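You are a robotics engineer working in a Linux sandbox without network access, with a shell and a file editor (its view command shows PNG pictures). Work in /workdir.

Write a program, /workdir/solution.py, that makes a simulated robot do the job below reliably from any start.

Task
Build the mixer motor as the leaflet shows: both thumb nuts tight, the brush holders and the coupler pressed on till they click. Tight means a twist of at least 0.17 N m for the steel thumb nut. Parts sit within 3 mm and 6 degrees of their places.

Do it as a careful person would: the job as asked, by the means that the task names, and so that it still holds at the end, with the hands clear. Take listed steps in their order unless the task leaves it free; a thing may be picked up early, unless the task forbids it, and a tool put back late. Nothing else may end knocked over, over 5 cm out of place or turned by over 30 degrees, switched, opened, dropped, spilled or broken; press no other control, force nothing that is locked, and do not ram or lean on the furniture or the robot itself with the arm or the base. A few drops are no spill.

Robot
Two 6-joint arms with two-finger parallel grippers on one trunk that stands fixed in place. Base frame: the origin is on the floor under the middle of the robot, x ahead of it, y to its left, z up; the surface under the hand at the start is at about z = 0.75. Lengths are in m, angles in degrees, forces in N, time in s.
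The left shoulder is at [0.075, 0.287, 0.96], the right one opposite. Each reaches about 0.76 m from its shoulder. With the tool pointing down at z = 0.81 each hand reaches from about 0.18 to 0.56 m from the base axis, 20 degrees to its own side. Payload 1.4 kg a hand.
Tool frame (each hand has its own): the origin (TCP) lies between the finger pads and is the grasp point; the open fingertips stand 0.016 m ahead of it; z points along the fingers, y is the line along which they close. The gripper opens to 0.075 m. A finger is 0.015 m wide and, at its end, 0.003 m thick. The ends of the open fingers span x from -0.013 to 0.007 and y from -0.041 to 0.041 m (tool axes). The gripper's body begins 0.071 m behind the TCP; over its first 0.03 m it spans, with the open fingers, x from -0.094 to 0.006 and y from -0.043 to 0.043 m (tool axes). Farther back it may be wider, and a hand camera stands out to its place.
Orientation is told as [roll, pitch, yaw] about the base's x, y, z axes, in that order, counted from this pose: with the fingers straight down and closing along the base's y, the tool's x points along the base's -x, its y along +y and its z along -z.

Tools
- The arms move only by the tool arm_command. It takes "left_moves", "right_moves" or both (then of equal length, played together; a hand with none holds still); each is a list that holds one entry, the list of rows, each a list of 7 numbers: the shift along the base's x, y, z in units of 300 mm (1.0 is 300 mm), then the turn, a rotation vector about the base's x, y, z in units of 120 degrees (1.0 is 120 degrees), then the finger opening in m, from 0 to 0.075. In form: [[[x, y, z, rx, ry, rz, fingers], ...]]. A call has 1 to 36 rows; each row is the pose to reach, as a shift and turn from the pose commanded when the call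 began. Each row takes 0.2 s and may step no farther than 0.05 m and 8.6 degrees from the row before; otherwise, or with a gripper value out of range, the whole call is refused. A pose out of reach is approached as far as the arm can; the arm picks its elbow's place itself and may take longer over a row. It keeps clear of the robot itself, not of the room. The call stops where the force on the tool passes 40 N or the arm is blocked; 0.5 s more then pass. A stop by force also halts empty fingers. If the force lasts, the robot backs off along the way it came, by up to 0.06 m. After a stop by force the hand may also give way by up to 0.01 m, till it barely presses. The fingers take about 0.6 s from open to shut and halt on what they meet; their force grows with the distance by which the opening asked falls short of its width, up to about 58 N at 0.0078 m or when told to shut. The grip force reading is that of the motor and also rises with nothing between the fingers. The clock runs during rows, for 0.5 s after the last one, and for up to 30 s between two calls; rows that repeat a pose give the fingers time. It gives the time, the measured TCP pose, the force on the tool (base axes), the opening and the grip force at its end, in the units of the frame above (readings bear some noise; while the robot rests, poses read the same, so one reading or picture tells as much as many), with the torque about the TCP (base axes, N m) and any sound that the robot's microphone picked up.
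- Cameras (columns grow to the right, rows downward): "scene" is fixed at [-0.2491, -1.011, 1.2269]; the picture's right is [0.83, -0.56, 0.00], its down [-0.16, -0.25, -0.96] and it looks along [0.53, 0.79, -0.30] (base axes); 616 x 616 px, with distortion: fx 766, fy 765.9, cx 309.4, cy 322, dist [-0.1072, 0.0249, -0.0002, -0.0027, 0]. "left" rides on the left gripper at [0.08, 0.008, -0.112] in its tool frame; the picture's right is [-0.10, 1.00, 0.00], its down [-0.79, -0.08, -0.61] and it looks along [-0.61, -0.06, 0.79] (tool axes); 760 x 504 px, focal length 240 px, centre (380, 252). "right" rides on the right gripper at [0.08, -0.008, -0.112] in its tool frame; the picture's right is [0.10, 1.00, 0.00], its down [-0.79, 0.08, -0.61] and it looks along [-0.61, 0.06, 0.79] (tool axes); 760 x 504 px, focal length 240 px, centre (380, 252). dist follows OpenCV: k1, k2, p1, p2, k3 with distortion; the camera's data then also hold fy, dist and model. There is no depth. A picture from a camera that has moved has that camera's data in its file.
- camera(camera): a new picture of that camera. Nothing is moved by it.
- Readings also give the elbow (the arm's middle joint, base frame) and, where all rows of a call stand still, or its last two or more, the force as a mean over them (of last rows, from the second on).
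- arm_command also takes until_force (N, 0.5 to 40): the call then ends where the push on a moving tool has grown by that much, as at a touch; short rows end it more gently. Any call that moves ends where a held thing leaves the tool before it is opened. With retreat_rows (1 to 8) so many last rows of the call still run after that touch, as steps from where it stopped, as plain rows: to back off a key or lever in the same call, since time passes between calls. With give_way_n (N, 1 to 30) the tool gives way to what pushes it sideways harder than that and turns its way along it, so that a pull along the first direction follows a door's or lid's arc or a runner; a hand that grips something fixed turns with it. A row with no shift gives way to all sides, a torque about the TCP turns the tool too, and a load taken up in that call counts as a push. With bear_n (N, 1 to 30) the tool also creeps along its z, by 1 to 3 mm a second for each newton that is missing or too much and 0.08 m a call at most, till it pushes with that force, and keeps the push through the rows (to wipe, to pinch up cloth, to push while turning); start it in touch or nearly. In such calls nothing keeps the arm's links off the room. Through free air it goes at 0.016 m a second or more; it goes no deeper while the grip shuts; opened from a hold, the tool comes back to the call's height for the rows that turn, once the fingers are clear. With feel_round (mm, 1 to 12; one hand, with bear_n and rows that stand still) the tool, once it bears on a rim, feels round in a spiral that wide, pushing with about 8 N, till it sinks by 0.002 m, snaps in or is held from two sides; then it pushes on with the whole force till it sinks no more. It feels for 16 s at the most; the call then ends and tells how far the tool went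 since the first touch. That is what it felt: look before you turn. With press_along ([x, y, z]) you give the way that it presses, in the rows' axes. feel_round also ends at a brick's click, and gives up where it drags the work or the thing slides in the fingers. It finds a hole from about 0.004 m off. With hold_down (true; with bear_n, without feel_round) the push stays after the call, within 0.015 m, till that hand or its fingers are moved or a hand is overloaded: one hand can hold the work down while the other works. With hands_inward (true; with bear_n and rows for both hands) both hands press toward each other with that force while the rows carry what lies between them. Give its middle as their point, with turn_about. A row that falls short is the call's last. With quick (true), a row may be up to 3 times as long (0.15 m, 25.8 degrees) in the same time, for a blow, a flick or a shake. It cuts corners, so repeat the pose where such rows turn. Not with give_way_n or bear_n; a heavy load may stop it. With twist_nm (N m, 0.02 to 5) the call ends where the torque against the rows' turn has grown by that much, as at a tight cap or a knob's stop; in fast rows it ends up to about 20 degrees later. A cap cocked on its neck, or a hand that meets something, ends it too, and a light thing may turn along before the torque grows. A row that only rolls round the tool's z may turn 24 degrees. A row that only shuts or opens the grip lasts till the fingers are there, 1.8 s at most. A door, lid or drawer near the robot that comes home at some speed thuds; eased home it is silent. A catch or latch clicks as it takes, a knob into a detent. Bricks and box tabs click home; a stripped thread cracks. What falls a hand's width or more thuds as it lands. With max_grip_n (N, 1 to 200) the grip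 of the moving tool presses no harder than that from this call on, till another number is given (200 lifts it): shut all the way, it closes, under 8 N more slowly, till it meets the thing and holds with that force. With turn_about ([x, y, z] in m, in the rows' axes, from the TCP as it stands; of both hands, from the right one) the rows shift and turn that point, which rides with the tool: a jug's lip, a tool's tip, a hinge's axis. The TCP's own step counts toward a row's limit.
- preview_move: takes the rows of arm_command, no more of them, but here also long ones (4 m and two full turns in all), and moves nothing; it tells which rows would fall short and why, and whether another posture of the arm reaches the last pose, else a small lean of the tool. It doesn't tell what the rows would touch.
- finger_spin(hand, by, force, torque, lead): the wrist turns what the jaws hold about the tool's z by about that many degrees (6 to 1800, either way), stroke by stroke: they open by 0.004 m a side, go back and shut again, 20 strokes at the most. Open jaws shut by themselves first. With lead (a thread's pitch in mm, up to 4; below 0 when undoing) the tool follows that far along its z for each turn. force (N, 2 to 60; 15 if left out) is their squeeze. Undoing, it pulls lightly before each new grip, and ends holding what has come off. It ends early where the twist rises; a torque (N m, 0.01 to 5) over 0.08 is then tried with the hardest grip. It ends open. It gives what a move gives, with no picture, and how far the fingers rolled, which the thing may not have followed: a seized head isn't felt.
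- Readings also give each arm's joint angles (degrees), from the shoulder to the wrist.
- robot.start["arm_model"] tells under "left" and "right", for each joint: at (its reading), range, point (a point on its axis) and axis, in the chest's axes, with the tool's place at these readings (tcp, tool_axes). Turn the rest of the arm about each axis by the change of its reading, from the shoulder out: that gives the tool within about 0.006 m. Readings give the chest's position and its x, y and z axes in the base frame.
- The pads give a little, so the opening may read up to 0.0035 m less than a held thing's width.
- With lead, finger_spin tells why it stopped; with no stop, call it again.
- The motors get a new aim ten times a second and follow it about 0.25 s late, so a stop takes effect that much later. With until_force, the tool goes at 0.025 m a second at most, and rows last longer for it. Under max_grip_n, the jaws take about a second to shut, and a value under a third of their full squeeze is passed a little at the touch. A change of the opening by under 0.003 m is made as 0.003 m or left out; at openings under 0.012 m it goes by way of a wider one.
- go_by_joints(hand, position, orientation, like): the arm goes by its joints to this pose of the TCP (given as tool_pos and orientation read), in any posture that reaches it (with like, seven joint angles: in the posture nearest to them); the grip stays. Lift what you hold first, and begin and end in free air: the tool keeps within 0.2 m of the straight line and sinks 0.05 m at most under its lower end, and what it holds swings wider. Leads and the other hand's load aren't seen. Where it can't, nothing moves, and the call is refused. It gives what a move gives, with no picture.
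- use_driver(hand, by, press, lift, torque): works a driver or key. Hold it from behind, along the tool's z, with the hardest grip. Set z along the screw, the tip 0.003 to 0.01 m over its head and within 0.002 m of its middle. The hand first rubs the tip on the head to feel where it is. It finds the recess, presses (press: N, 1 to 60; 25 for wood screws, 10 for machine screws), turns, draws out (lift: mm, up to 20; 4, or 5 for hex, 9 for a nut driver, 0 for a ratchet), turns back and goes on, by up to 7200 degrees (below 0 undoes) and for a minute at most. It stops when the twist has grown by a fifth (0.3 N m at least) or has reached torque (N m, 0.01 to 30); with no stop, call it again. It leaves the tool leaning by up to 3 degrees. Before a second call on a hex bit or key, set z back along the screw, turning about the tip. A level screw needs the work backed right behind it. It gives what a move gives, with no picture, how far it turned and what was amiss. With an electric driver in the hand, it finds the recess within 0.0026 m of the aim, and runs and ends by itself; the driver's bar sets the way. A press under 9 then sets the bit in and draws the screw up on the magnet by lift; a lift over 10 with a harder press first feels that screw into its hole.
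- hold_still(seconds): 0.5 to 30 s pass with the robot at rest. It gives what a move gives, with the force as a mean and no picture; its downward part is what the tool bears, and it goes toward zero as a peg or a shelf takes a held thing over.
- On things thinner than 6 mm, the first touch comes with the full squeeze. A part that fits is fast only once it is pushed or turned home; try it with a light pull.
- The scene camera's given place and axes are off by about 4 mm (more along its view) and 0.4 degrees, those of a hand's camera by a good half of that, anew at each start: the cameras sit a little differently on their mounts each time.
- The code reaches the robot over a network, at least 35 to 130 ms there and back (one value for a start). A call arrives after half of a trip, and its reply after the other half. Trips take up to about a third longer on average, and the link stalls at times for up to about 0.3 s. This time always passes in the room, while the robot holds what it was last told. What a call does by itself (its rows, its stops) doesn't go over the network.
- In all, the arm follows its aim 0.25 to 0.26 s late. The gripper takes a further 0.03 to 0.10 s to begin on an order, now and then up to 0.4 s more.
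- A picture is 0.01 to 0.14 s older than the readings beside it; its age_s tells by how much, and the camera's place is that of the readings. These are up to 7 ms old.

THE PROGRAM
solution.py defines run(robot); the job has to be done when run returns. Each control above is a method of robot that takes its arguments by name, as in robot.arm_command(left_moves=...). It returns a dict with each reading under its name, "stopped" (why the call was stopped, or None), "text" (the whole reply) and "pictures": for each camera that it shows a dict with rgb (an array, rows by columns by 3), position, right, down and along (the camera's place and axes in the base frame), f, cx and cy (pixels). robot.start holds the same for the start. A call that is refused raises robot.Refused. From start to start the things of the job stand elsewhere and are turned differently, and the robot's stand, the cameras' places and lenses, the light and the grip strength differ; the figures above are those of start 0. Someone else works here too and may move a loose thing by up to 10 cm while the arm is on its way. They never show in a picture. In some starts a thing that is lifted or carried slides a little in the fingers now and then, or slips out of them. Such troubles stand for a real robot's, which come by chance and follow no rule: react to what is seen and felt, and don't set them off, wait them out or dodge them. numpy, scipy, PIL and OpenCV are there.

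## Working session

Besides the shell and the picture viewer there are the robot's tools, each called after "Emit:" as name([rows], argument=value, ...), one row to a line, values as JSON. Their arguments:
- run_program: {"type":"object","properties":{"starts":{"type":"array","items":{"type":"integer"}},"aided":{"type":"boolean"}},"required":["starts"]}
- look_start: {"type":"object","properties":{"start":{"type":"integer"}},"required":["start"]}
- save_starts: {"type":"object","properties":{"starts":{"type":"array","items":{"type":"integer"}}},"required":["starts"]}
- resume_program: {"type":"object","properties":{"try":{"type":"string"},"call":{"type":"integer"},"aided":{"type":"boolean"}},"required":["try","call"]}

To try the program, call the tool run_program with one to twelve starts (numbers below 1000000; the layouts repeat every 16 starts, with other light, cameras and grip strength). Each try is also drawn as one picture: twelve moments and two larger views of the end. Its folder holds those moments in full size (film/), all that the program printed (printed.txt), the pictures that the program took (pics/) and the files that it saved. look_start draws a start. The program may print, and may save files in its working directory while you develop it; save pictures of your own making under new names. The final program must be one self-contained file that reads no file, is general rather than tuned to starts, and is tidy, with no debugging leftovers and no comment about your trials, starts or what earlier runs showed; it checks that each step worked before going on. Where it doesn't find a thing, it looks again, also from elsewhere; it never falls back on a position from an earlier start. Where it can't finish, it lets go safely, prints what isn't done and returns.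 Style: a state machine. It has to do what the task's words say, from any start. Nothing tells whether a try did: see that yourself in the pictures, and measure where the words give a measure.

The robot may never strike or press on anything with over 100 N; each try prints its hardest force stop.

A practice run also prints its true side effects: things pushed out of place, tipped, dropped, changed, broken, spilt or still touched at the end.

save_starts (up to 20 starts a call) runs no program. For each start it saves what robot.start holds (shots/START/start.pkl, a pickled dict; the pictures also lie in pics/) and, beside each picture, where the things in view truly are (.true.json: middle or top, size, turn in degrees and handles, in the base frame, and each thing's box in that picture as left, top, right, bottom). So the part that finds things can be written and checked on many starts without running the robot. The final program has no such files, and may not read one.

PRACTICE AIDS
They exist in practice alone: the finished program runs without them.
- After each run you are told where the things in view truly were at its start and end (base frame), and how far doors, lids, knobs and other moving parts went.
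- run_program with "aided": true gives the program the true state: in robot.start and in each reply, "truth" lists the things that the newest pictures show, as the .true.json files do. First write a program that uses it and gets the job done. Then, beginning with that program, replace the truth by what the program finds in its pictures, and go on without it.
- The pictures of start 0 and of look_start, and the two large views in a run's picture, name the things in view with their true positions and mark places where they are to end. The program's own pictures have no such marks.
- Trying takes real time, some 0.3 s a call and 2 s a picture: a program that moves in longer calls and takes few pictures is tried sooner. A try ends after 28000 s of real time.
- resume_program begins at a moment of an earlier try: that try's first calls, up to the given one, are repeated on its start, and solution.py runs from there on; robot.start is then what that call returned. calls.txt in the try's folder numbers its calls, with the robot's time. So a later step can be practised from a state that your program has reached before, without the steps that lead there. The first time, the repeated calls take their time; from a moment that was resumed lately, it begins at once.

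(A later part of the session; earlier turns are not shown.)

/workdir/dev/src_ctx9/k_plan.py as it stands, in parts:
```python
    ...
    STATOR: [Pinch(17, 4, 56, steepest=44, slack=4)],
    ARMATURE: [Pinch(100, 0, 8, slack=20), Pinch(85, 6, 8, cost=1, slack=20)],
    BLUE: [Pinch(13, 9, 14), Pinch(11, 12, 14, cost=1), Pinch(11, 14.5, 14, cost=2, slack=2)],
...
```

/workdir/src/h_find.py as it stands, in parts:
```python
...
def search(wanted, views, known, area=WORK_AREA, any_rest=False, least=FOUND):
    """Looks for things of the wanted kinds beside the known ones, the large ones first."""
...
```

```bash
cd /workdir; for s in 64 65 66 67 68 69 70 71; do echo "## $s"; grep -h "DROPPED\|UPDATE\|Setback\|truth \[(\|thud" runs/031_start$s/out.txt | grep -v "on purpose" | sed 's/array//g; s/motor \[/m[/; s/  */ /g' | cut -c1-200 | uniq | head -24; done
```

```text
## 64
Setback in PICK: the stator is not where it was
 #404 UPDATE lost [] found [('stator', ([0.38, 0.28, 0.77]), (0, 0))] missing []
 #470 DROPPED armature row 5 of 8 at [0.4 0.04 0.93] m[0.4 0.05 0.8 ]
Setback in CHECK: the armature is not on the motor
 #491 UPDATE lost [] found [('armature', ([0.49, 0.04, 0.77]), (90, 17))] missing []
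 #604 arm_command {} None ['heard: thud']
 #605 DROPPED blue pillar row 7 of 15 at [ 0.41 -0.04 0.89] m[0.4 0.04 0.8 ]
 #615 UPDATE lost [] found [('blue pillar', ([ 0.44, -0.12, 0.76]), (0, 0))] missing []
 #689 arm_command {} None ['heard: thud']
 #690 DROPPED bridge row 3 of 22 at [0.48 0.2 0.94] m[0.4 0.04 0.8 ]
 #700 UPDATE lost [] found [('bridge', ([0.49, 0.2 , 0.76]), (0, 0))] missing []
 #748 arm_command {} None ['heard: thud']
 #749 DROPPED thumb nut row 7 of 21 at [ 0.35 -0.01 0.9 ] m[0.4 0.04 0.8 ]
 #767 UPDATE lost [] found [('thumb nut', ([ 0.35, -0.02, 0.76]), (0, 0))] missing []
 #1077 DROPPED fan row 14 of 20 at [0.4 0.04 0.94] m[0.4 0.05 0.8 ]
Setback in CHECK: the fan is not on the motor
 #1104 UPDATE lost [] found [('fan', ([0.47, 0.18, 0.76]), (0, 0))] missing []
 #1159 arm_command {} None ['heard: thud']
 #1160 DROPPED coupler row 3 of 24 at [0.41 0.22 0.94] m[0.4 0.05 0.8 ]
 #1172 UPDATE lost [] found [('coupler', ([0.42, 0.21, 0.76]), (0, 0))] missing []
## 65
 #194 DROPPED bearing row 1 of 14 at [0.41 0.1 0.88] m[ 0.42 -0.07 0.8 ]
 #205 UPDATE lost [] found [('bearing', ([0.41, 0.09, 0.75]), (0, 0))] missing []
 #293 DROPPED brush holder row 6 of 14 at [ 0.43 -0.11 0.87] m[ 0.41 -0.07 0.8 ]
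 #305 UPDATE lost [] found [('brush holder', ([ 0.44, -0.2 , 0.76]), (0, 0))] missing []
 #487 arm_command {} None ['heard: thud']
 #488 DROPPED stator row 16 of 42 at [0.43 0.11 0.89] m[ 0.42 -0.07 0.81]
 #498 UPDATE lost [] found [('stator', ([0.45, 0.12, 0.77]), (0, 0))] missing []
 #554 DROPPED armature row 2 of 10 at [ 0.47 -0.19 0.9 ] m[ 0.42 -0.08 0.8 ]
 #566 UPDATE lost [] found [] missing ['armature']
 truth [('armature', [0.473, -0.204, 0.768], 90)]
 #627 UPDATE lost [] found [('armature', ([ 0.47, -0.2 , 0.77]), (90, 17))] missing []
Setback in PICK: the right hand has no proper hold
 #646 UPDATE lost [] found [] missing []
Setback in PICK: the right hand has no proper hold
 #671 UPDATE lost [] found [] missing []
 #732 UPDATE lost [] found [] missing []
Setback in PICK: the right hand has no proper hold
 #752 UPDATE lost [] found [] missing []
Setback in PICK: the right hand has no proper hold
 #774 UPDATE lost [] found [] missing []
Setback in PICK: the right hand has no proper hold
 #798 UPDATE lost [] found [] missing []
Setback in PICK: the right hand has no proper hold
## 66
 #207 arm_command {} None ['heard: thud']
 #208 DROPPED brush holder row 22 of 28 at [0.35 0.06 0.89] m[0.37 0.05 0.8 ]
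Setback in CHECK: the brush holder is not on the motor
 #242 UPDATE lost [] found [('brush holder', ([ 0.36, -0.01, 0.77]), (90, 21.9))] missing []
 #419 arm_command {} None ['heard: thud']
 #420 DROPPED brass pillar row 8 of 13 at [0.35 0.01 0.89] m[0.37 0.05 0.8 ]
Setback in CHECK: the brass pillar is not on the motor
 #448 UPDATE lost [] found [('brass pillar', ([0.31, 0.01, 0.78]), (0, 14))] missing []
 #596 DROPPED armature row 2 of 15 at [ 0.37 -0.06 0.92] m[0.37 0.05 0.8 ]
 #611 UPDATE lost [] found [('armature', ([ 0.36, -0.09, 0.81]), (0, 0))] missing []
 #747 DROPPED bridge row 9 of 17 at [0.38 0.07 0.94] m[0.37 0.05 0.8 ]
 #764 UPDATE lost [] found [('bridge', ([0.28, 0.19, 0.76]), (0, 0))] missing []
 #1060 arm_command {} None ['heard: thud']
 #1061 DROPPED fan row 8 of 19 at [0.39 0.2 0.94] m[0.37 0.05 0.8 ]
 #1076 UPDATE lost [] found [] missing ['fan']
 truth [('cooling fan', [0.347, 0.255, 0.767], 160)]
 #1152 UPDATE lost [] found [] missing ['fan']
 truth [('cooling fan', [0.347, 0.255, 0.767], 160)]
Setback in PLAN: no fan is in sight
 #1242 UPDATE lost [] found [] missing ['fan']
 truth [('cooling fan', [0.347, 0.255, 0.767], 160)]
Setback in PLAN: no fan is in sight
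 #1307 UPDATE lost [] found [] missing ['fan']
 truth [('cooling fan', [0.347, 0.255, 0.767], 160)]
## 67
 #136 arm_command {} None ['heard: thud']
 #137 DROPPED bearing row 14 of 36 at [0.34 0.06 0.93] m[ 0.38 -0.03 0.8 ]
 #154 UPDATE lost [] found [('bearing', ([0.33, 0.06, 0.75]), (0, 0))] missing []
 #429 arm_command {} None ['heard: thud']
 #430 DROPPED stator row 3 of 17 at [ 0.34 -0.16 0.91] m[ 0.38 -0.03 0.8 ]
 #440 UPDATE lost [] found [('stator', ([ 0.33, -0.19, 0.77]), (0, 0))] missing []
 #526 arm_command {} None ['heard: thud']
 #527 DROPPED blue pillar row 9 of 20 at [ 0.34 -0.06 0.94] m[ 0.38 -0.03 0.8 ]
 #549 UPDATE lost [] found [('blue pillar', ([ 0.34, -0.08, 0.76]), (0, 0))] missing []
 #630 arm_command {} None ['heard: thud']
 #631 DROPPED thumb nut row 12 of 38 at [ 0.48 -0.28 0.94] m[ 0.38 -0.03 0.8 ]
 #641 UPDATE lost [] found [] missing ['thumb nut']
 truth [('steel thumb nut', [0.493, -0.313, 0.779], 0)]
 #729 UPDATE lost [] found [] missing ['thumb nut']
 truth [('steel thumb nut', [0.493, -0.313, 0.779], 0)]
Setback in PLAN: no thumb nut is in sight
 #937 UPDATE lost [] found [] missing ['thumb nut']
 truth [('steel thumb nut', [0.493, -0.313, 0.779], 0)]
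Setback in PLAN: no thumb nut is in sight
 #1013 UPDATE lost [] found [] missing ['thumb nut']
 truth [('steel thumb nut', [0.493, -0.313, 0.779], 0)]
Setback in PLAN: no thumb nut is in sight
 #1090 UPDATE lost [] found [('thumb nut', ([ 0.24, -0.02, 0.76]), (90, 12.5))] missing []
 truth [('steel thumb nut', [0.493, -0.313, 0.779], 0)]
## 68
 #325 arm_command {} None ['heard: thud']
 #326 DROPPED brass pillar row 6 of 13 at [ 0.43 -0.09 0.89] m[ 0.39 -0.1 0.8 ]
 #336 UPDATE lost [] found [('brass pillar', ([ 0.47, -0.17, 0.77]), (0, 0))] missing []
 #451 DROPPED armature row 11 of 16 at [ 0.39 -0.1 0.95] m[ 0.39 -0.1 0.8 ]
Setback in CHECK: the armature is not on the motor
 #483 UPDATE lost [] found [] missing ['armature']
 #547 UPDATE lost [] found [] missing ['armature']
Setback in PLAN: no armature is in sight
 #618 UPDATE lost [] found [] missing ['armature']
Setback in PLAN: no armature is in sight
 #690 UPDATE lost [] found [] missing ['armature']
Setback in PLAN: no armature is in sight
 #755 UPDATE lost [] found [] missing ['armature']
Setback in PLAN: no armature is in sight
 #827 UPDATE lost [] found [] missing ['armature']
Setback in PLAN: no armature is in sight
## 69
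 #109 arm_command {} None ['heard: thud']
 #110 DROPPED bearing row 8 of 15 at [0.47 0.17 0.9 ] m[0.45 0.14 0.8 ]
 #125 UPDATE lost [] found [('bearing', ([0.52, 0.24, 0.75]), (0, 0))] missing []
 #216 DROPPED brush holder row 3 of 7 at [0.45 0.11 0.88] m[0.45 0.14 0.8 ]
Setback in CHECK: the brush holder is not on the motor
 #251 UPDATE lost [] found [('brush holder', ([0.42, 0.08, 0.76]), (0, 0))] missing []
 #453 arm_command {} None ['heard: thud, thud']
 #454 DROPPED brass pillar row 10 of 14 at [0.41 0.14 0.89] m[0.45 0.14 0.8 ]
Setback in CHECK: the brass pillar is not on the motor
 #486 UPDATE lost [] found [] missing ['brass pillar']
 truth [('long brass pillar', [1.319, -0.079, 0.006], 90)]
 #579 UPDATE lost [] found [] missing ['brass pillar']
 truth [('long brass pillar', [1.319, -0.079, 0.006], 90)]
Setback in PLAN: no brass pillar is in sight
 #697 UPDATE lost [] found [] missing ['brass pillar']
 truth [('long brass pillar', [1.319, -0.079, 0.006], 90)]
Setback in PLAN: no brass pillar is in sight
 #782 UPDATE lost [] found [('brass pillar', ([ 0.58, -0.16, 0.76]), (90, 15))] missing []
 truth [('long brass pillar', [1.319, -0.079, 0.006], 90)]
Setback in PICK: the right hand has no proper hold
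 #809 UPDATE lost [] found [] missing []
 truth [('long brass pillar', [1.319, -0.079, 0.006], 90)]
 #891 UPDATE lost [] found [] missing []
 truth [('long brass pillar', [1.319, -0.079, 0.006], 90)]
## 70
Setback in INSERT: the brush holder does not go in
 #528 arm_command {} None ['heard: thud']
 #529 DROPPED stator row 6 of 16 at [0.5 0.06 0.91] m[ 0.43 -0.05 0.8 ]
 #541 UPDATE lost [('bridge', ([0.44, 0.2 , 0.76]))] found [('stator', ([0.5 , 0.17, 0.77]), (0, 0)), ('bridge', ([0.43, 0.21, 0.76]), (0, 0))] missing []
 #570 DROPPED armature row 9 of 15 at [ 0.43 -0.05 0.96] m[ 0.43 -0.05 0.8 ]
Setback in CHECK: the armature is not on the motor
 #604 UPDATE lost [] found [] missing ['armature']
 truth [('armature', [0.354, -0.24, 0.768], 90)]
 #665 UPDATE lost [] found [('armature', ([ 0.35, -0.24, 0.77]), (90, 17))] missing []
 #775 arm_command {} None ['heard: thud']
 #776 DROPPED bridge row 6 of 18 at [0.45 0.11 0.95] m[ 0.43 -0.05 0.8 ]
 #791 UPDATE lost [] found [('bridge', ([0.42, 0.2 , 0.76]), (0, 0))] missing []
 #837 arm_command {} None ['heard: thud']
 #838 arm_command {} None ['heard: thud']
 #838 DROPPED thumb nut row 29 of 36 at [ 0.41 -0.02 0.93] m[ 0.43 -0.05 0.8 ]
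Setback in CHECK: the thumb nut is not on the motor
 #863 UPDATE lost [] found [] missing ['thumb nut']
 truth [('steel thumb nut', [0.773, 1.529, 0.013], 90)]
 #935 UPDATE lost [] found [] missing ['thumb nut']
 truth [('steel thumb nut', [0.773, 1.529, 0.013], 90)]
Setback in PLAN: no thumb nut is in sight
 #1173 UPDATE lost [] found [] missing ['thumb nut']
 truth [('steel thumb nut', [0.773, 1.529, 0.013], 90)]
Setback in PLAN: no thumb nut is in sight
## 71
 #124 arm_command {} None ['heard: thud']
 #125 DROPPED bearing row 6 of 21 at [ 0.3 -0.09 0.97] m[ 0.37 -0.06 0.8 ]
 #147 UPDATE lost [] found [('bearing', ([ 0.28, -0.09, 0.75]), (0, 0))] missing []
 #263 DROPPED brush holder row 5 of 12 at [ 0.39 -0.18 0.86] m[ 0.37 -0.06 0.8 ]
 #288 UPDATE lost [] found [('brush holder', ([ 0.38, -0.28, 0.77]), (0, 8))] missing []
 #492 arm_command {} None ['heard: thud']
 #493 DROPPED brass pillar row 10 of 15 at [ 0.34 -0.09 0.89] m[ 0.37 -0.06 0.8 ]
Setback in CHECK: the brass pillar is not on the motor
 #532 UPDATE lost [] found [('brass pillar', ([ 0.4 , -0.12, 0.76]), (90, 7))] missing []
 #670 arm_command {} None ['heard: thud']
 #671 DROPPED blue pillar row 9 of 17 at [ 0.41 -0.11 0.88] m[ 0.37 -0.06 0.8 ]
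 #695 UPDATE lost [] found [('blue pillar', ([ 0.39, -0.21, 0.77]), (0, 8))] missing []
 #809 arm_command {} None ['heard: thud']
 #810 DROPPED thumb nut row 9 of 37 at [ 0.28 -0.22 0.95] m[ 0.37 -0.06 0.8 ]
 #818 UPDATE lost [] found [('thumb nut', ([ 0.26, -0.22, 0.76]), (0, 0))] missing []
Setback in PICK: the fan is not where it was
 #1159 UPDATE lost [] found [('fan', ([0.2 , 0.13, 0.76]), (0, 0))] missing []
 #1191 DROPPED coupler row 2 of 19 at [0.43 0.14 0.87] m[ 0.37 -0.06 0.8 ]
 #1201 UPDATE lost [] found [('coupler', ([0.43, 0.18, 0.76]), (0, 0))] missing []
```

```bash
cd /workdir; awk '/== #627/{p=1} /== #67[0-9]/{p=0} p' runs/031_start65/out.txt | cut -c1-220 | head -50; echo; awk '/PICK.*brush.*-> \(0,/{c++} c>=1{p=1} /PICK.*brass/{p=0;c=-100} p' runs/031_start70/out.txt | grep -v "load match\|arrive" | cut -c1-200 | head -120
```

```text
== #627 PLAN t=840 real=1003 cpu=79 
== #627 PICK t=840 real=1003 cpu=79 armature right pitch -90 pinch 1 cost 11.7 (array([ 0.47, -0.2 ,  0.77]), (90, 17)) -> (array([ 0.46, -0.35,  0.77]), (90, 17))
   #629 SEEN armature match 0.30 shift [ 1.19  1.14 -0.61 -0.03  0.    1.13] truth-est [ 0.4  -1.29  1.91]
   #630 arrive miss [-1.24  1.55 -1.2  -0.13  0.13  0.51]
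   #632 arrive miss [-0.11  0.07 -0.58 -0.05  0.02 -0.  ]
   #633 fingers -1.0 -> 11.8 59.1
   #634 fingers 26.0 -> 25.8 0.1
Setback in PICK: the right hand has no proper hold
== #634 RECOVER t=854 real=1015 cpu=79 
   #635 work () at 40.322331210206244 miss [ 2.65  0.15  4.81  0.15 -0.8  -0.01] F [ 1.1 -0.2 -1.4]
   #636 work () at 58.96899493099215 miss [ 2.12  0.54  5.19  0.13 -0.91 -0.01] F [-1.1 -0.2 -0.4]
== #636 FIND t=856 real=1017 cpu=79 
   #646 UPDATE lost [] found [] missing []
      truth []
== #646 PLAN t=872 real=1037 cpu=80 
== #646 PICK t=872 real=1038 cpu=80 armature right pitch -90 pinch 1 cost 16.4 (array([ 0.47, -0.2 ,  0.77]), (90, 17)) -> (array([ 0.46, -0.35,  0.77]), (90, 17))
   #654 UNSETTLED look 6
   #654 SEEN armature match 0.28 shift [-1.27 -0.22 -0.39  0.05  0.   -0.38] truth-est [ 0.54 -0.25  0.73]
   #655 arrive miss [-0.5   0.58 -1.99 -0.24  0.41 -0.01]
   #657 arrive miss [ 0.41 -0.15  0.1  -0.05 -0.08 -0.03]
   #658 fingers -1.0 -> 11.8 58.6
   #659 fingers 26.0 -> 25.8 0.0
Setback in PICK: the right hand has no proper hold
== #659 RECOVER t=887 real=1051 cpu=80 
   #660 work () at 40.105828738527066 miss [ 2.55 -0.13  4.55  0.16 -0.7  -0.01] F [-0.4 -0.7 -0.7]
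   #661 work () at 60.19878289919939 miss [ 1.33 -0.14  4.16  0.16 -0.71 -0.01] F [-0.6 -0.4 -0.7]
== #661 FIND t=889 real=1053 cpu=80 
   #671 UPDATE lost [] found [] missing []
      truth []
   #680 UNSETTLED look 3
   #690 UNSETTLED look 3
   #716 UNSETTLED look 6
   #730 UNSETTLED look 3
   #732 UPDATE lost [] found [] missing []
      truth []
== #732 PLAN t=990 real=1170 cpu=83 
== #732 PICK t=990 real=1171 cpu=83 armature right pitch -90 pinch 1 cost 19.8 (array([ 0.47, -0.21,  0.77]), (90, 17)) -> (array([ 0.46, -0.35,  0.77]), (90, 17))
   #734 SEEN armature match 0.27 shift [-0.78  1.59 -0.41  0.03  0.    0.2 ] truth-est [ 1.04 -1.29  0.71]
   #736 arrive miss [ 0.63 -0.34 -0.15  0.1  -0.21 -0.02]
   #738 arrive miss [0.08 0.5  0.53 0.01 0.1  0.09]
   #739 fingers -1.0 -> 11.8 59.0
   #740 fingers 26.0 -> 25.9 0.0
Setback in PICK: the right hand has no proper hold
== #740 RECOVER t=1000 real=1180 cpu=83 
   #741 work () at 39.801750835366875 miss [ 2.55 -0.42  4.12  0.16 -0.8  -0.11] F [ 0.6 -0.4 -0.5]
   #742 work () at 60.04907610735904 miss [ 3.43  0.72  4.38  0.15 -0.9   0.09] F [-1.7  0.   0.6]
== #742 FIND t=1002 real=1181 cpu=83 
   #752 UPDATE lost [] found [] missing []
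      truth []
== #752 PLAN t=1019 real=1197 cpu=84 
```

```bash
cd /workdir; sed -i 's/Pinch(85, 6, 8, cost=1, slack=20)/Pinch(90, 6, 8, cost=1, slack=20)/' src/c_catalog.py src/k_plan.py; n=$(grep -n "does not go in" runs/031_start70/out.txt | head -1 | cut -d: -f1); sed -n "$((n-82)),$((n+45))p" runs/031_start70/out.txt | grep -v "arrive" | cut -c1-190 | awk 'NR<14 || !/load match/'
```

```text
   #387 fingers 6.6 -> 15.0 43.0
   #387 TAKEN miss [-0.36  0.    0.13  0.04 -0.06  0.01] truth-est [ 0.66 -0.29  0.66]
== #388 BRING t=506 real=626 cpu=48 
== #389 INSERT t=510 real=631 cpu=48 
   #390 load match 0.50 shift [-0.35 -0.01 -0.13 -0.01  0.08  0.01] truth-est [-0.08  0.32 -0.19]
   #390 motor match 0.62 shift [ 0.91 -1.67 -0.56 -0.12  0.04 -0.11] part at [  2.58  29.05 122.13]  holder (-0.3 -27.3 z0 20.5) t0 y0; holder (2.1 28.6 z0 121.5) t0 y0
   #393 load match 0.41 shift [ 0.12 -0.13 -0.11 -0.01  0.08 -0.03] truth-est [-0.65  0.8  -0.53]
   #393 motor match 0.61 shift [ 0.04 -0.35 -0.1   0.07  0.01  0.18] part at [ 0.11 28.73 37.58]  holder (-0.3 -27.3 z0 20.5) t0 y0; holder (-0.1 28.7 z0 36.5) t0 y0
   #394 work (0.002,) at [-1.12 27.64 29.97] miss [-0.86  0.83 -7.97 -0.02 -0.03 -0.05] F [-1.2 -0.9  2.9]
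   #395 load match 0.42 shift [-0.05 -0.01  0.05 -0.02 -0.    0.02] truth-est [-0.24  0.34  1.13]
   #395 motor match 0.62 shift [-0.17  0.37 -0.54 -0.04 -0.09 -0.06] part at [-1.6  27.58 30.49]  holder (-0.3 -27.3 z0 20.5) t0 y0; holder (-2.0 27.4 z0 30.5) t0 y0
   #396 work () at [-2.02 29.01 33.61] miss [-0.31  2.19  1.39  0.13 -0.46  0.12] F [ 2.3  1.2 -0.5]
   #397 load match 0.38 shift [ 0.28 -0.02 -0.1  -0.    0.2  -0.01] truth-est [-1.04  0.5  -1.06]
   #397 motor match 0.61 shift [ 0.65 -0.16  1.31  0.05 -0.03 -0.04] part at [-1.59 29.77 32.41]  holder (-0.3 -27.3 z0 20.5) t0 y0; holder (-1.9 29.6 z0 31.5) t0 y0
   #398 work (0.0025,) at [ 0.07 26.27 29.55] miss [-2.31  0.07 -7.56 -0.18 -0.01  0.25] F [ 0.2 -0.7  2.2]
   #399 motor match 0.60 shift [-1.24  0.99 -1.   -0.06  0.03  0.1 ] part at [-1.29 25.51 30.02]  holder (-0.3 -27.3 z0 20.5) t0 y0; holder (-2.1 25.2 z0 30.5) t1 y-1
   #400 work () at [-1.25 29.2  33.32] miss [ 0.17  1.57  1.68  0.21 -0.58  0.38] F [ 1.5  1.3 -0.7]
   #401 motor match 0.64 shift [ 0.07  0.45  1.02  0.01 -0.04  0.03] part at [-1.69 29.76 32.44]  holder (-0.3 -27.3 z0 20.5) t0 y0; holder (-1.9 29.6 z0 32.5) t0 y-1
   #402 work (0.003,) at [ 1.08 27.36 28.9 ] miss [-2.86 -0.32 -6.9  -0.22  0.18  0.38] F [ 0.5 -1.1  3.7]
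   #403 motor match 0.59 shift [-0.11 -0.09 -1.09  0.04  0.14  0.07] part at [ 1.3  27.05 29.79]  holder (-0.3 -27.3 z0 20.5) t0 y0; holder (1.1 26.8 z0 29.5) t2 y0
   #404 work (0.002, 0.002, 2) at [-0.34 26.95 29.33] miss [ -1.01  -0.09 -14.33  -0.2    0.14   0.36] F [-1.9 -1.5  4.4]
   #405 push 9 at [ 0.05 27.59 27.69] miss [-0.34 -0.18 -6.69 -0.11 -0.03  0.27] F [ 0.7 -0.2 12.8]
   #406 work () at [-0.45 25.82 30.3 ] miss [-2.06 -0.44 -5.6  -0.44  0.11  0.15] F [1.3 2.6 0.7]
   #407 motor match 0.59 shift [ 0.88 -1.43  0.44  0.04 -0.01 -0.23] part at [ 1.12 25.78 30.2 ]  holder (-0.3 -27.3 z0 20.5) t0 y0; holder (0.7 25.9 z0 29.5) t1 y0
   #408 work () at [ 0.29 26.01 35.72] miss [-1.61 -1.11 -0.72 -0.2  -0.01  0.13] F [ 0.2 -0.5 -0.5]
   #409 motor match 0.64 shift [-0.14 -0.   -0.03 -0.06  0.    0.02] part at [-0.41 25.9  35.79]  holder (-0.3 -27.3 z0 20.5) t0 y0; holder (-0.7 25.5 z0 35.5) t1 y0
   #410 work (0.0035,) at [-0.38 26.41 29.57] miss [-4.22 -0.52 -7.57 -0.33  0.65  0.38] F [0.4 0.6 3.5]
   #411 motor match 0.61 shift [-0.69  1.15 -0.73 -0.04 -0.1   0.14] part at [-1.29 26.38 29.93]  holder (-0.3 -27.3 z0 20.5) t0 y0; holder (-1.6 26.0 z0 30.5) t1 y-1
   #412 work () at [-0.97 27.74 33.54] miss [-0.82  0.68  1.45  0.1  -0.26  0.28] F [-1.  -1.   0.4]
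   #413 motor match 0.59 shift [-0.34  0.61  0.82  0.07  0.03  0.01] part at [-1.44 27.59 33.54]  holder (-0.3 -27.3 z0 20.5) t0 y0; holder (-2.0 27.4 z0 32.5) t1 y0
   #414 work (0.0025,) at [ 0.49 26.79 30.19] miss [-4.76 -0.75 -8.18 -0.48  0.84  0.29] F [-0.5 -0.6  2. ]
   #415 motor match 0.59 shift [-0.04 -0.17 -0.45 -0.02  0.04  0.04] part at [ 0.56 26.83 29.96]  holder (-0.3 -27.3 z0 20.5) t0 y0; holder (-0.2 26.4 z0 29.5) t1 y0
   #416 work (0.002, 0.002, 2) at [-0.82 26.63 29.32] miss [ -1.52   0.12 -14.32  -0.1    0.14   0.33] F [-2.  -1.1  4.4]
   #417 push 9 at [-0.64 27.19 27.73] miss [-0.94  0.23 -6.72 -0.1   0.14  0.23] F [ 0.5 -0.1 11.3]
   #418 work () at [-0.29 26.3  30.24] miss [-1.62 -0.5  -5.51 -0.14  0.    0.22] F [1.8 1.3 2.7]
   #419 motor match 0.59 shift [ 0.6  -0.56  0.31  0.03 -0.02 -0.05] part at [ 0.45 26.56 29.86]  holder (-0.3 -27.3 z0 20.5) t0 y0; holder (-0.2 26.4 z0 29.5) t1 y0
   #420 work () at [-1.66 29.43 31.91] miss [ 0.06  1.93  3.08  0.41 -0.79  0.29] F [-0.6 -1.  -1.4]
   #421 motor match 0.61 shift [ 0.75 -0.47  0.59 -0.02 -0.02 -0.07] part at [-0.78 29.83 31.81]  holder (-0.3 -27.3 z0 20.5) t0 y0; holder (-1.0 29.1 z0 31.5) t0 y0
   #422 work (0.004,) at [ 1.52 31.55 29.6 ] miss [-0.91 -0.15 -7.58 -0.41  0.26  0.31] F [-1.1 -0.4  2.9]
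   #423 motor match 0.61 shift [-1.04  0.61 -0.94 -0.04  0.01  0.11] part at [ 0.1  30.75 30.83]  holder (-0.3 -27.3 z0 20.5) t0 y0; holder (-0.0 30.9 z0 30.5) t1 y0
   #424 work () at [-1.87 27.39 36.54] miss [-1.42  1.34 -1.54 -0.    0.02  0.48] F [-3.6 -1.6  0.5]
   #425 motor match 0.60 shift [ 0.66 -1.46 -0.16  0.01  0.07 -0.17] part at [-0.39 27.42 36.33]  holder (-0.3 -27.3 z0 20.5) t0 y0; holder (-0.6 27.8 z0 35.5) t0 y0
   #426 work (0.003,) at [ 1.72 26.75 30.34] miss [-3.   -1.51 -8.33 -0.38  0.35  0.01] F [0.  1.2 1.2]
   #427 motor match 0.59 shift [-0.75  1.17  0.08 -0.03 -0.08  0.07] part at [ 0.33 26.69 29.86]  holder (-0.3 -27.3 z0 20.5) t0 y0; holder (-0.2 26.4 z0 29.5) t1 y0
   #428 work (0.002, 0.002, 2) at [-0.92 26.26 29.48] miss [ -1.96   0.11 -14.49  -0.27  -0.03   0.16] F [-1.   0.1  6.3]
   #429 push 9 at [-0.17 26.94 27.83] miss [-0.9  -0.23 -6.83 -0.27  0.2   0.17] F [-0.7  0.6 11.8]
   #430 push 15 at [ 0.26 27.22 26.89] miss [-0.53 -0.52 -5.89 -0.18  0.03  0.07] F [ 0.2 -0.3 18.1]
   #431 push 21 at [-0.18 27.81 25.24] miss [-0.34  0.15 -4.25 -0.17 -0.19  0.17] F [ 0.6  0.8 22.9]
   #432 push 27 at [-0.33 30.19 22.9 ] miss [ 1.48  1.26 -1.9   0.16 -0.57  0.18] F [-0.3 -0.7 27. ]
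   #433 push 33 at [ 0.05 32.48 18.01] miss [ 3.37  1.87  2.99  0.5  -1.17  0.09] F [-0.2  0.8 31.6]
   #434 work () at [-0.34 26.56 29.12] miss [ -1.36  -0.16 -14.12  -0.46   0.09   0.05] F [-2.7 -1.9  4.8]
   #435 motor match 0.59 shift [ 0.42 -0.53 -0.52  0.02  0.02 -0.07] part at [ 0.38 26.82 29.56]  holder (-0.3 -27.3 z0 20.5) t0 y0; holder (0.3 27.3 z0 29.5) t1 y0
   #436 work () at [-0.25 28.27 32.78] miss [-0.17  0.38  2.21 -0.06 -0.57 -0.01] F [ 1.3  1.9 -0.5]
   #437 motor match 0.60 shift [ 0.67 -0.04  1.68  0.08  0.02  0.07] part at [ 0.34 29.01 31.25]  holder (-0.3 -27.3 z0 20.5) t0 y0; holder (-0.1 28.7 z0 31.5) t1 y0
   #438 work (0.0045000000000000005,) at [ 0.9 26.7 28.5] miss [-4.12 -1.32 -6.5  -0.56  0.55  0.06] F [-0.7 -0.4  3.1]
   #439 motor match 0.58 shift [-1.07  0.63 -1.3  -0.02  0.01  0.12] part at [ 0.06 25.9  29.84]  holder (-0.3 -27.3 z0 20.5) t0 y0; holder (-0.7 25.5 z0 29.5) t2 y0
   #440 work (0.002, 0.002, 2) at [-0.81 25.74 29.46] miss [ -2.11  -0.14 -14.45  -0.43   0.51   0.23] F [-2.6 -0.7  5.3]
   #441 push 9 at [-0.32 26.24 28.31] miss [-1.54 -0.35 -7.31 -0.42  0.29  0.12] F [ 0.3  0.6 11.9]
   #442 push 15 at [-0.12 26.66 26.7 ] miss [-1.19 -0.44 -5.7  -0.19  0.08  0.13] F [-0.5 -0.6 17.2]
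   #443 push 21 at [-0.59 27.07 25.63] miss [-1.1   0.14 -4.63 -0.14 -0.01  0.13] F [ 0.5  0.4 22.3]
   #444 push 27 at [-0.37 29.57 23.25] miss [ 1.03  1.06 -2.25  0.06 -0.34  0.14] F [-0.6  1.2 27.8]
   #445 push 33 at [-0.77 31.67 18.38] miss [ 2.43  2.16  2.62  0.57 -0.85  0.06] F [-0.6  0.9 31.2]
   #446 work () at [ 0.47 25.8  29.43] miss [ -1.56  -1.3  -14.05  -0.28   0.25   0.03] F [-2.2 -0.9  5.1]
   #447 motor match 0.61 shift [-0.04  0.47 -0.43 -0.09 -0.06 -0.02] part at [ 0.01 25.97 29.81]  holder (-0.3 -27.3 z0 20.5) t0 y0; holder (-0.7 25.5 z0 29.5) t2 y0
Setback in INSERT: the brush holder does not go in
== #447 RECOVER t=605 real=772 cpu=51 
   #448 work () at [-1.08 26.54 48.39] miss [-0.29  1.07  3.41  0.34 -0.61  0.11] F [ 0.3 -0.4 -1.3]
   #449 work () at [ -1.79  26.55 119.36] miss [-0.54  1.73  3.75  0.38 -0.7   0.21] F [-3.6 -2.1 -1.3]
== #449 FIND t=609 real=776 cpu=51 
== #449 PLAN t=609 real=776 cpu=51 
== #449 BRING t=609 real=776 cpu=51 
== #450 INSERT t=610 real=777 cpu=51 
   #451 motor match 0.63 shift [-0.11  0.3   0.84  0.01  0.11  0.1 ] part at [ -0.44  28.95 120.17]  holder (-0.3 -27.3 z0 20.5) t0 y0; holder (-1.0 29.1 z0 119.5) t1 y0
   #454 motor match 0.63 shift [ 0.05 -0.67 -0.18  0.06 -0.   -0.08] part at [-0.03 27.54 37.81]  holder (-0.3 -27.3 z0 20.5) t0 y0; holder (-0.6 27.8 z0 37.5) t0 y0
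   #455 work (0.002,) at [ 0.54 26.68 29.97] miss [-0.7  -0.93 -7.96 -0.33  0.41  0.02] F [-1.  -1.7  4.2]
   #456 motor match 0.59 shift [ 0.05  0.03 -0.25 -0.04 -0.07  0.  ] part at [ 0.48 26.79 29.89]  holder (-0.3 -27.3 z0 20.5) t0 y0; holder (-0.2 26.4 z0 29.5) t1 y0
   #457 work () at [ 0.43 30.05 31.91] miss [ 1.71  0.36  3.08  0.5  -0.59  0.06] F [ 0.3  0.2 -1.4]
   #458 motor match 0.63 shift [0.11 0.41 0.98 0.04 0.02 0.06] part at [ 0.18 30.32 31.6 ]  holder (-0.3 -27.3 z0 20.5) t0 y0; holder (-0.5 30.0 z0 30.5) t0 y0
   #459 work (0.0025,) at [ 0.04 28.84 27.83] miss [ 0.15 -0.37 -5.83  0.19  0.04  0.02] F [-2.5 -0.5  2.7]
   #460 motor match 0.59 shift [ 0.19 -0.45 -0.91  0.03  0.01 -0.05] part at [ 0.32 28.69 28.82]  holder (-0.3 -27.3 z0 20.5) t0 y0; holder (-0.1 28.7 z0 28.5) t0 y0
   #461 work (0.002, 0.002, 2) at [ 0.74 28.7  27.55] miss [  1.08  -0.33 -12.54   0.11   0.2   -0.08] F [-1.3 -0.7  5.2]
   #462 push 9 at [-0.06 29.14 24.37] miss [ 0.93  0.42 -3.37  0.39 -0.09  0.03] F [-0.9  0.3  9.8]
   #463 arm_command {} None ['heard: snap']
   #463 push 15 at [ 0.13 29.56 19.08] miss [ 1.39  0.45  1.92  0.39 -0.09  0.03] F [ 0.5  1.7 15. ]
   #464 work () at [ 0.2  28.67 21.95] miss [ 0.76  0.15 -5.87  0.02  0.15  0.01] F [1.1 0.3 3.5]
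   #465 motor match 0.58 shift [ 0.07 -0.09  0.27 -0.06  0.06 -0.07] part at [ 0.36 28.83 21.4 ]  holder (-0.3 -27.3 z0 20.5) t0 y0; holder (-0.1 28.7 z0 20.5) t0 y0
== #465 RELEASE t=632 real=808 cpu=51 
   #466 fingers 21.6 -> 22.0 0.0
   #468 motor match 0.58 shift [-0.17  0.51  0.49  0.06 -0.12 -0.02] part at None None
   #468 FITTED brush holder 1 match 0.35 [-0.34  0.03 -0.13]  holder (-0.3 -27.3 z0 20.5) t0 y0; holder (-0.1 28.7 z0 20.5) t0 y0
   TRUTH frame [0.433, -0.051] 119.0 t0: holder (-0.3 -27.3 z0 20.5) t0 y0; holder (-0.1 28.7 z0 20.5) t0 y0
== #468 PLAN t=635 real=811 cpu=52 
== #468 PICK t=635 real=816 cpu=56 brass pillar right pitch 4 pinch 0 cost 0.7 (array([ 0.36, -0.14,  0.77]), (0, 0)) -> (40, 0, 14)
   #470 SEEN brass pillar match 0.68 shift [ 0.33  0.5   0.08 -0.    0.    4.1 ] truth-est [-0.29  1.37  0.11]
   #474 fingers 5.0 -> 12.9 40.5
   #474 TAKEN miss [ 0.62 -0.12  0.49 -0.06 -0.32 -0.1 ] truth-est [ 0.94 -0.04  0.11]
== #475 BRING t=648 real=826 cpu=56 
== #476 INSERT t=651 real=829 cpu=56 
   #477 motor match 0.51 shift [-0.27  0.35 -0.82 -0.06  0.04 -0.05] part at [ 39.79   0.09 124.2 ]  pillar (39.8 -0.4 z0 123.0) t0 y159
```

```bash
cd /workdir; cat > dev/t10.py <<'E'
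import sys,glob,re,collections
H=collections.defaultdict(collections.Counter)
for run in sys.argv[1:]:
  for d in glob.glob(f'/workdir/runs/{run}_start*'):
    kind=None;radii=[];ins=False
    def flush():
        global radii
        groups=[]
        for r in radii:
            if abs(r-.002)<1e-9 or not groups: groups.append(0)
            groups[-1]+=1
        for g in groups: H[kind][g]+=1
        if groups and max(groups)>3: print(d[-11:],kind,groups)
        radii=[]
    for l in open(d+'/out.txt'):
        if l.startswith('=='):
            flush();ins='INSERT' in l
            if ' PICK ' in l: kind=l.split()[6]
        m=re.search(r' work \(([\d.]+),\)',l)
        if m and ins: radii.append(float(m[1]))
for k,c in H.items(): print(k,sorted(c.items()))
E
python3 dev/t10.py 028 029 030 031
```

```text
028_start43 bearing [8]
028_start43 bearing [8]
028_start45 bearing [8]
028_start45 bearing [8]
028_start45 brush [4]
028_start42 bearing [8]
028_start42 bearing [8]
028_start42 stator [8]
028_start40 bearing [8]
028_start40 bearing [8]
028_start40 bearing [8]
028_start40 bearing [8]
028_start40 bearing [8]
028_start40 bearing [8]
028_start40 bearing [8]
028_start40 bearing [8]
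028_start40 bearing [8]
028_start40 bearing [8]
028_start40 bearing [8]
028_start47 fan [5]
028_start46 bearing [8]
028_start46 bearing [8]
028_start46 bearing [8]
028_start46 bearing [8]
028_start46 bearing [7]
028_start46 bearing [7]
028_start46 bearing [8]
028_start46 bearing [5]
028_start44 bearing [8]
028_start44 bearing [8]
028_start44 bearing [8]
028_start44 bearing [7]
028_start44 bearing [1, 4]
029_start58 brush [4]
029_start48 bridge [1, 5]
029_start49 brush [4]
030_start60 brush [5]
030_start57 brush [4]
030_start61 bearing [4]
031_start69 brush [5]
031_start69 brush [4]
031_start70 brush [5]
031_start70 brush [8]
bearing [(1, 66), (2, 10), (3, 2), (4, 2), (5, 1), (7, 3), (8, 25)]
brush [(1, 36), (2, 13), (3, 3), (4, 5), (5, 3), (8, 1)]
brass [(1, 59)]
stator [(1, 25), (2, 3), (3, 1), (8, 1)]
armature [(1, 81)]
blue [(1, 52), (2, 3)]
bridge [(1, 49), (2, 3), (3, 1), (5, 1)]
thumb [(1, 48), (2, 3)]
fan [(1, 22), (5, 1)]
coupler [(1, 20), (2, 2), (3, 2)]
```

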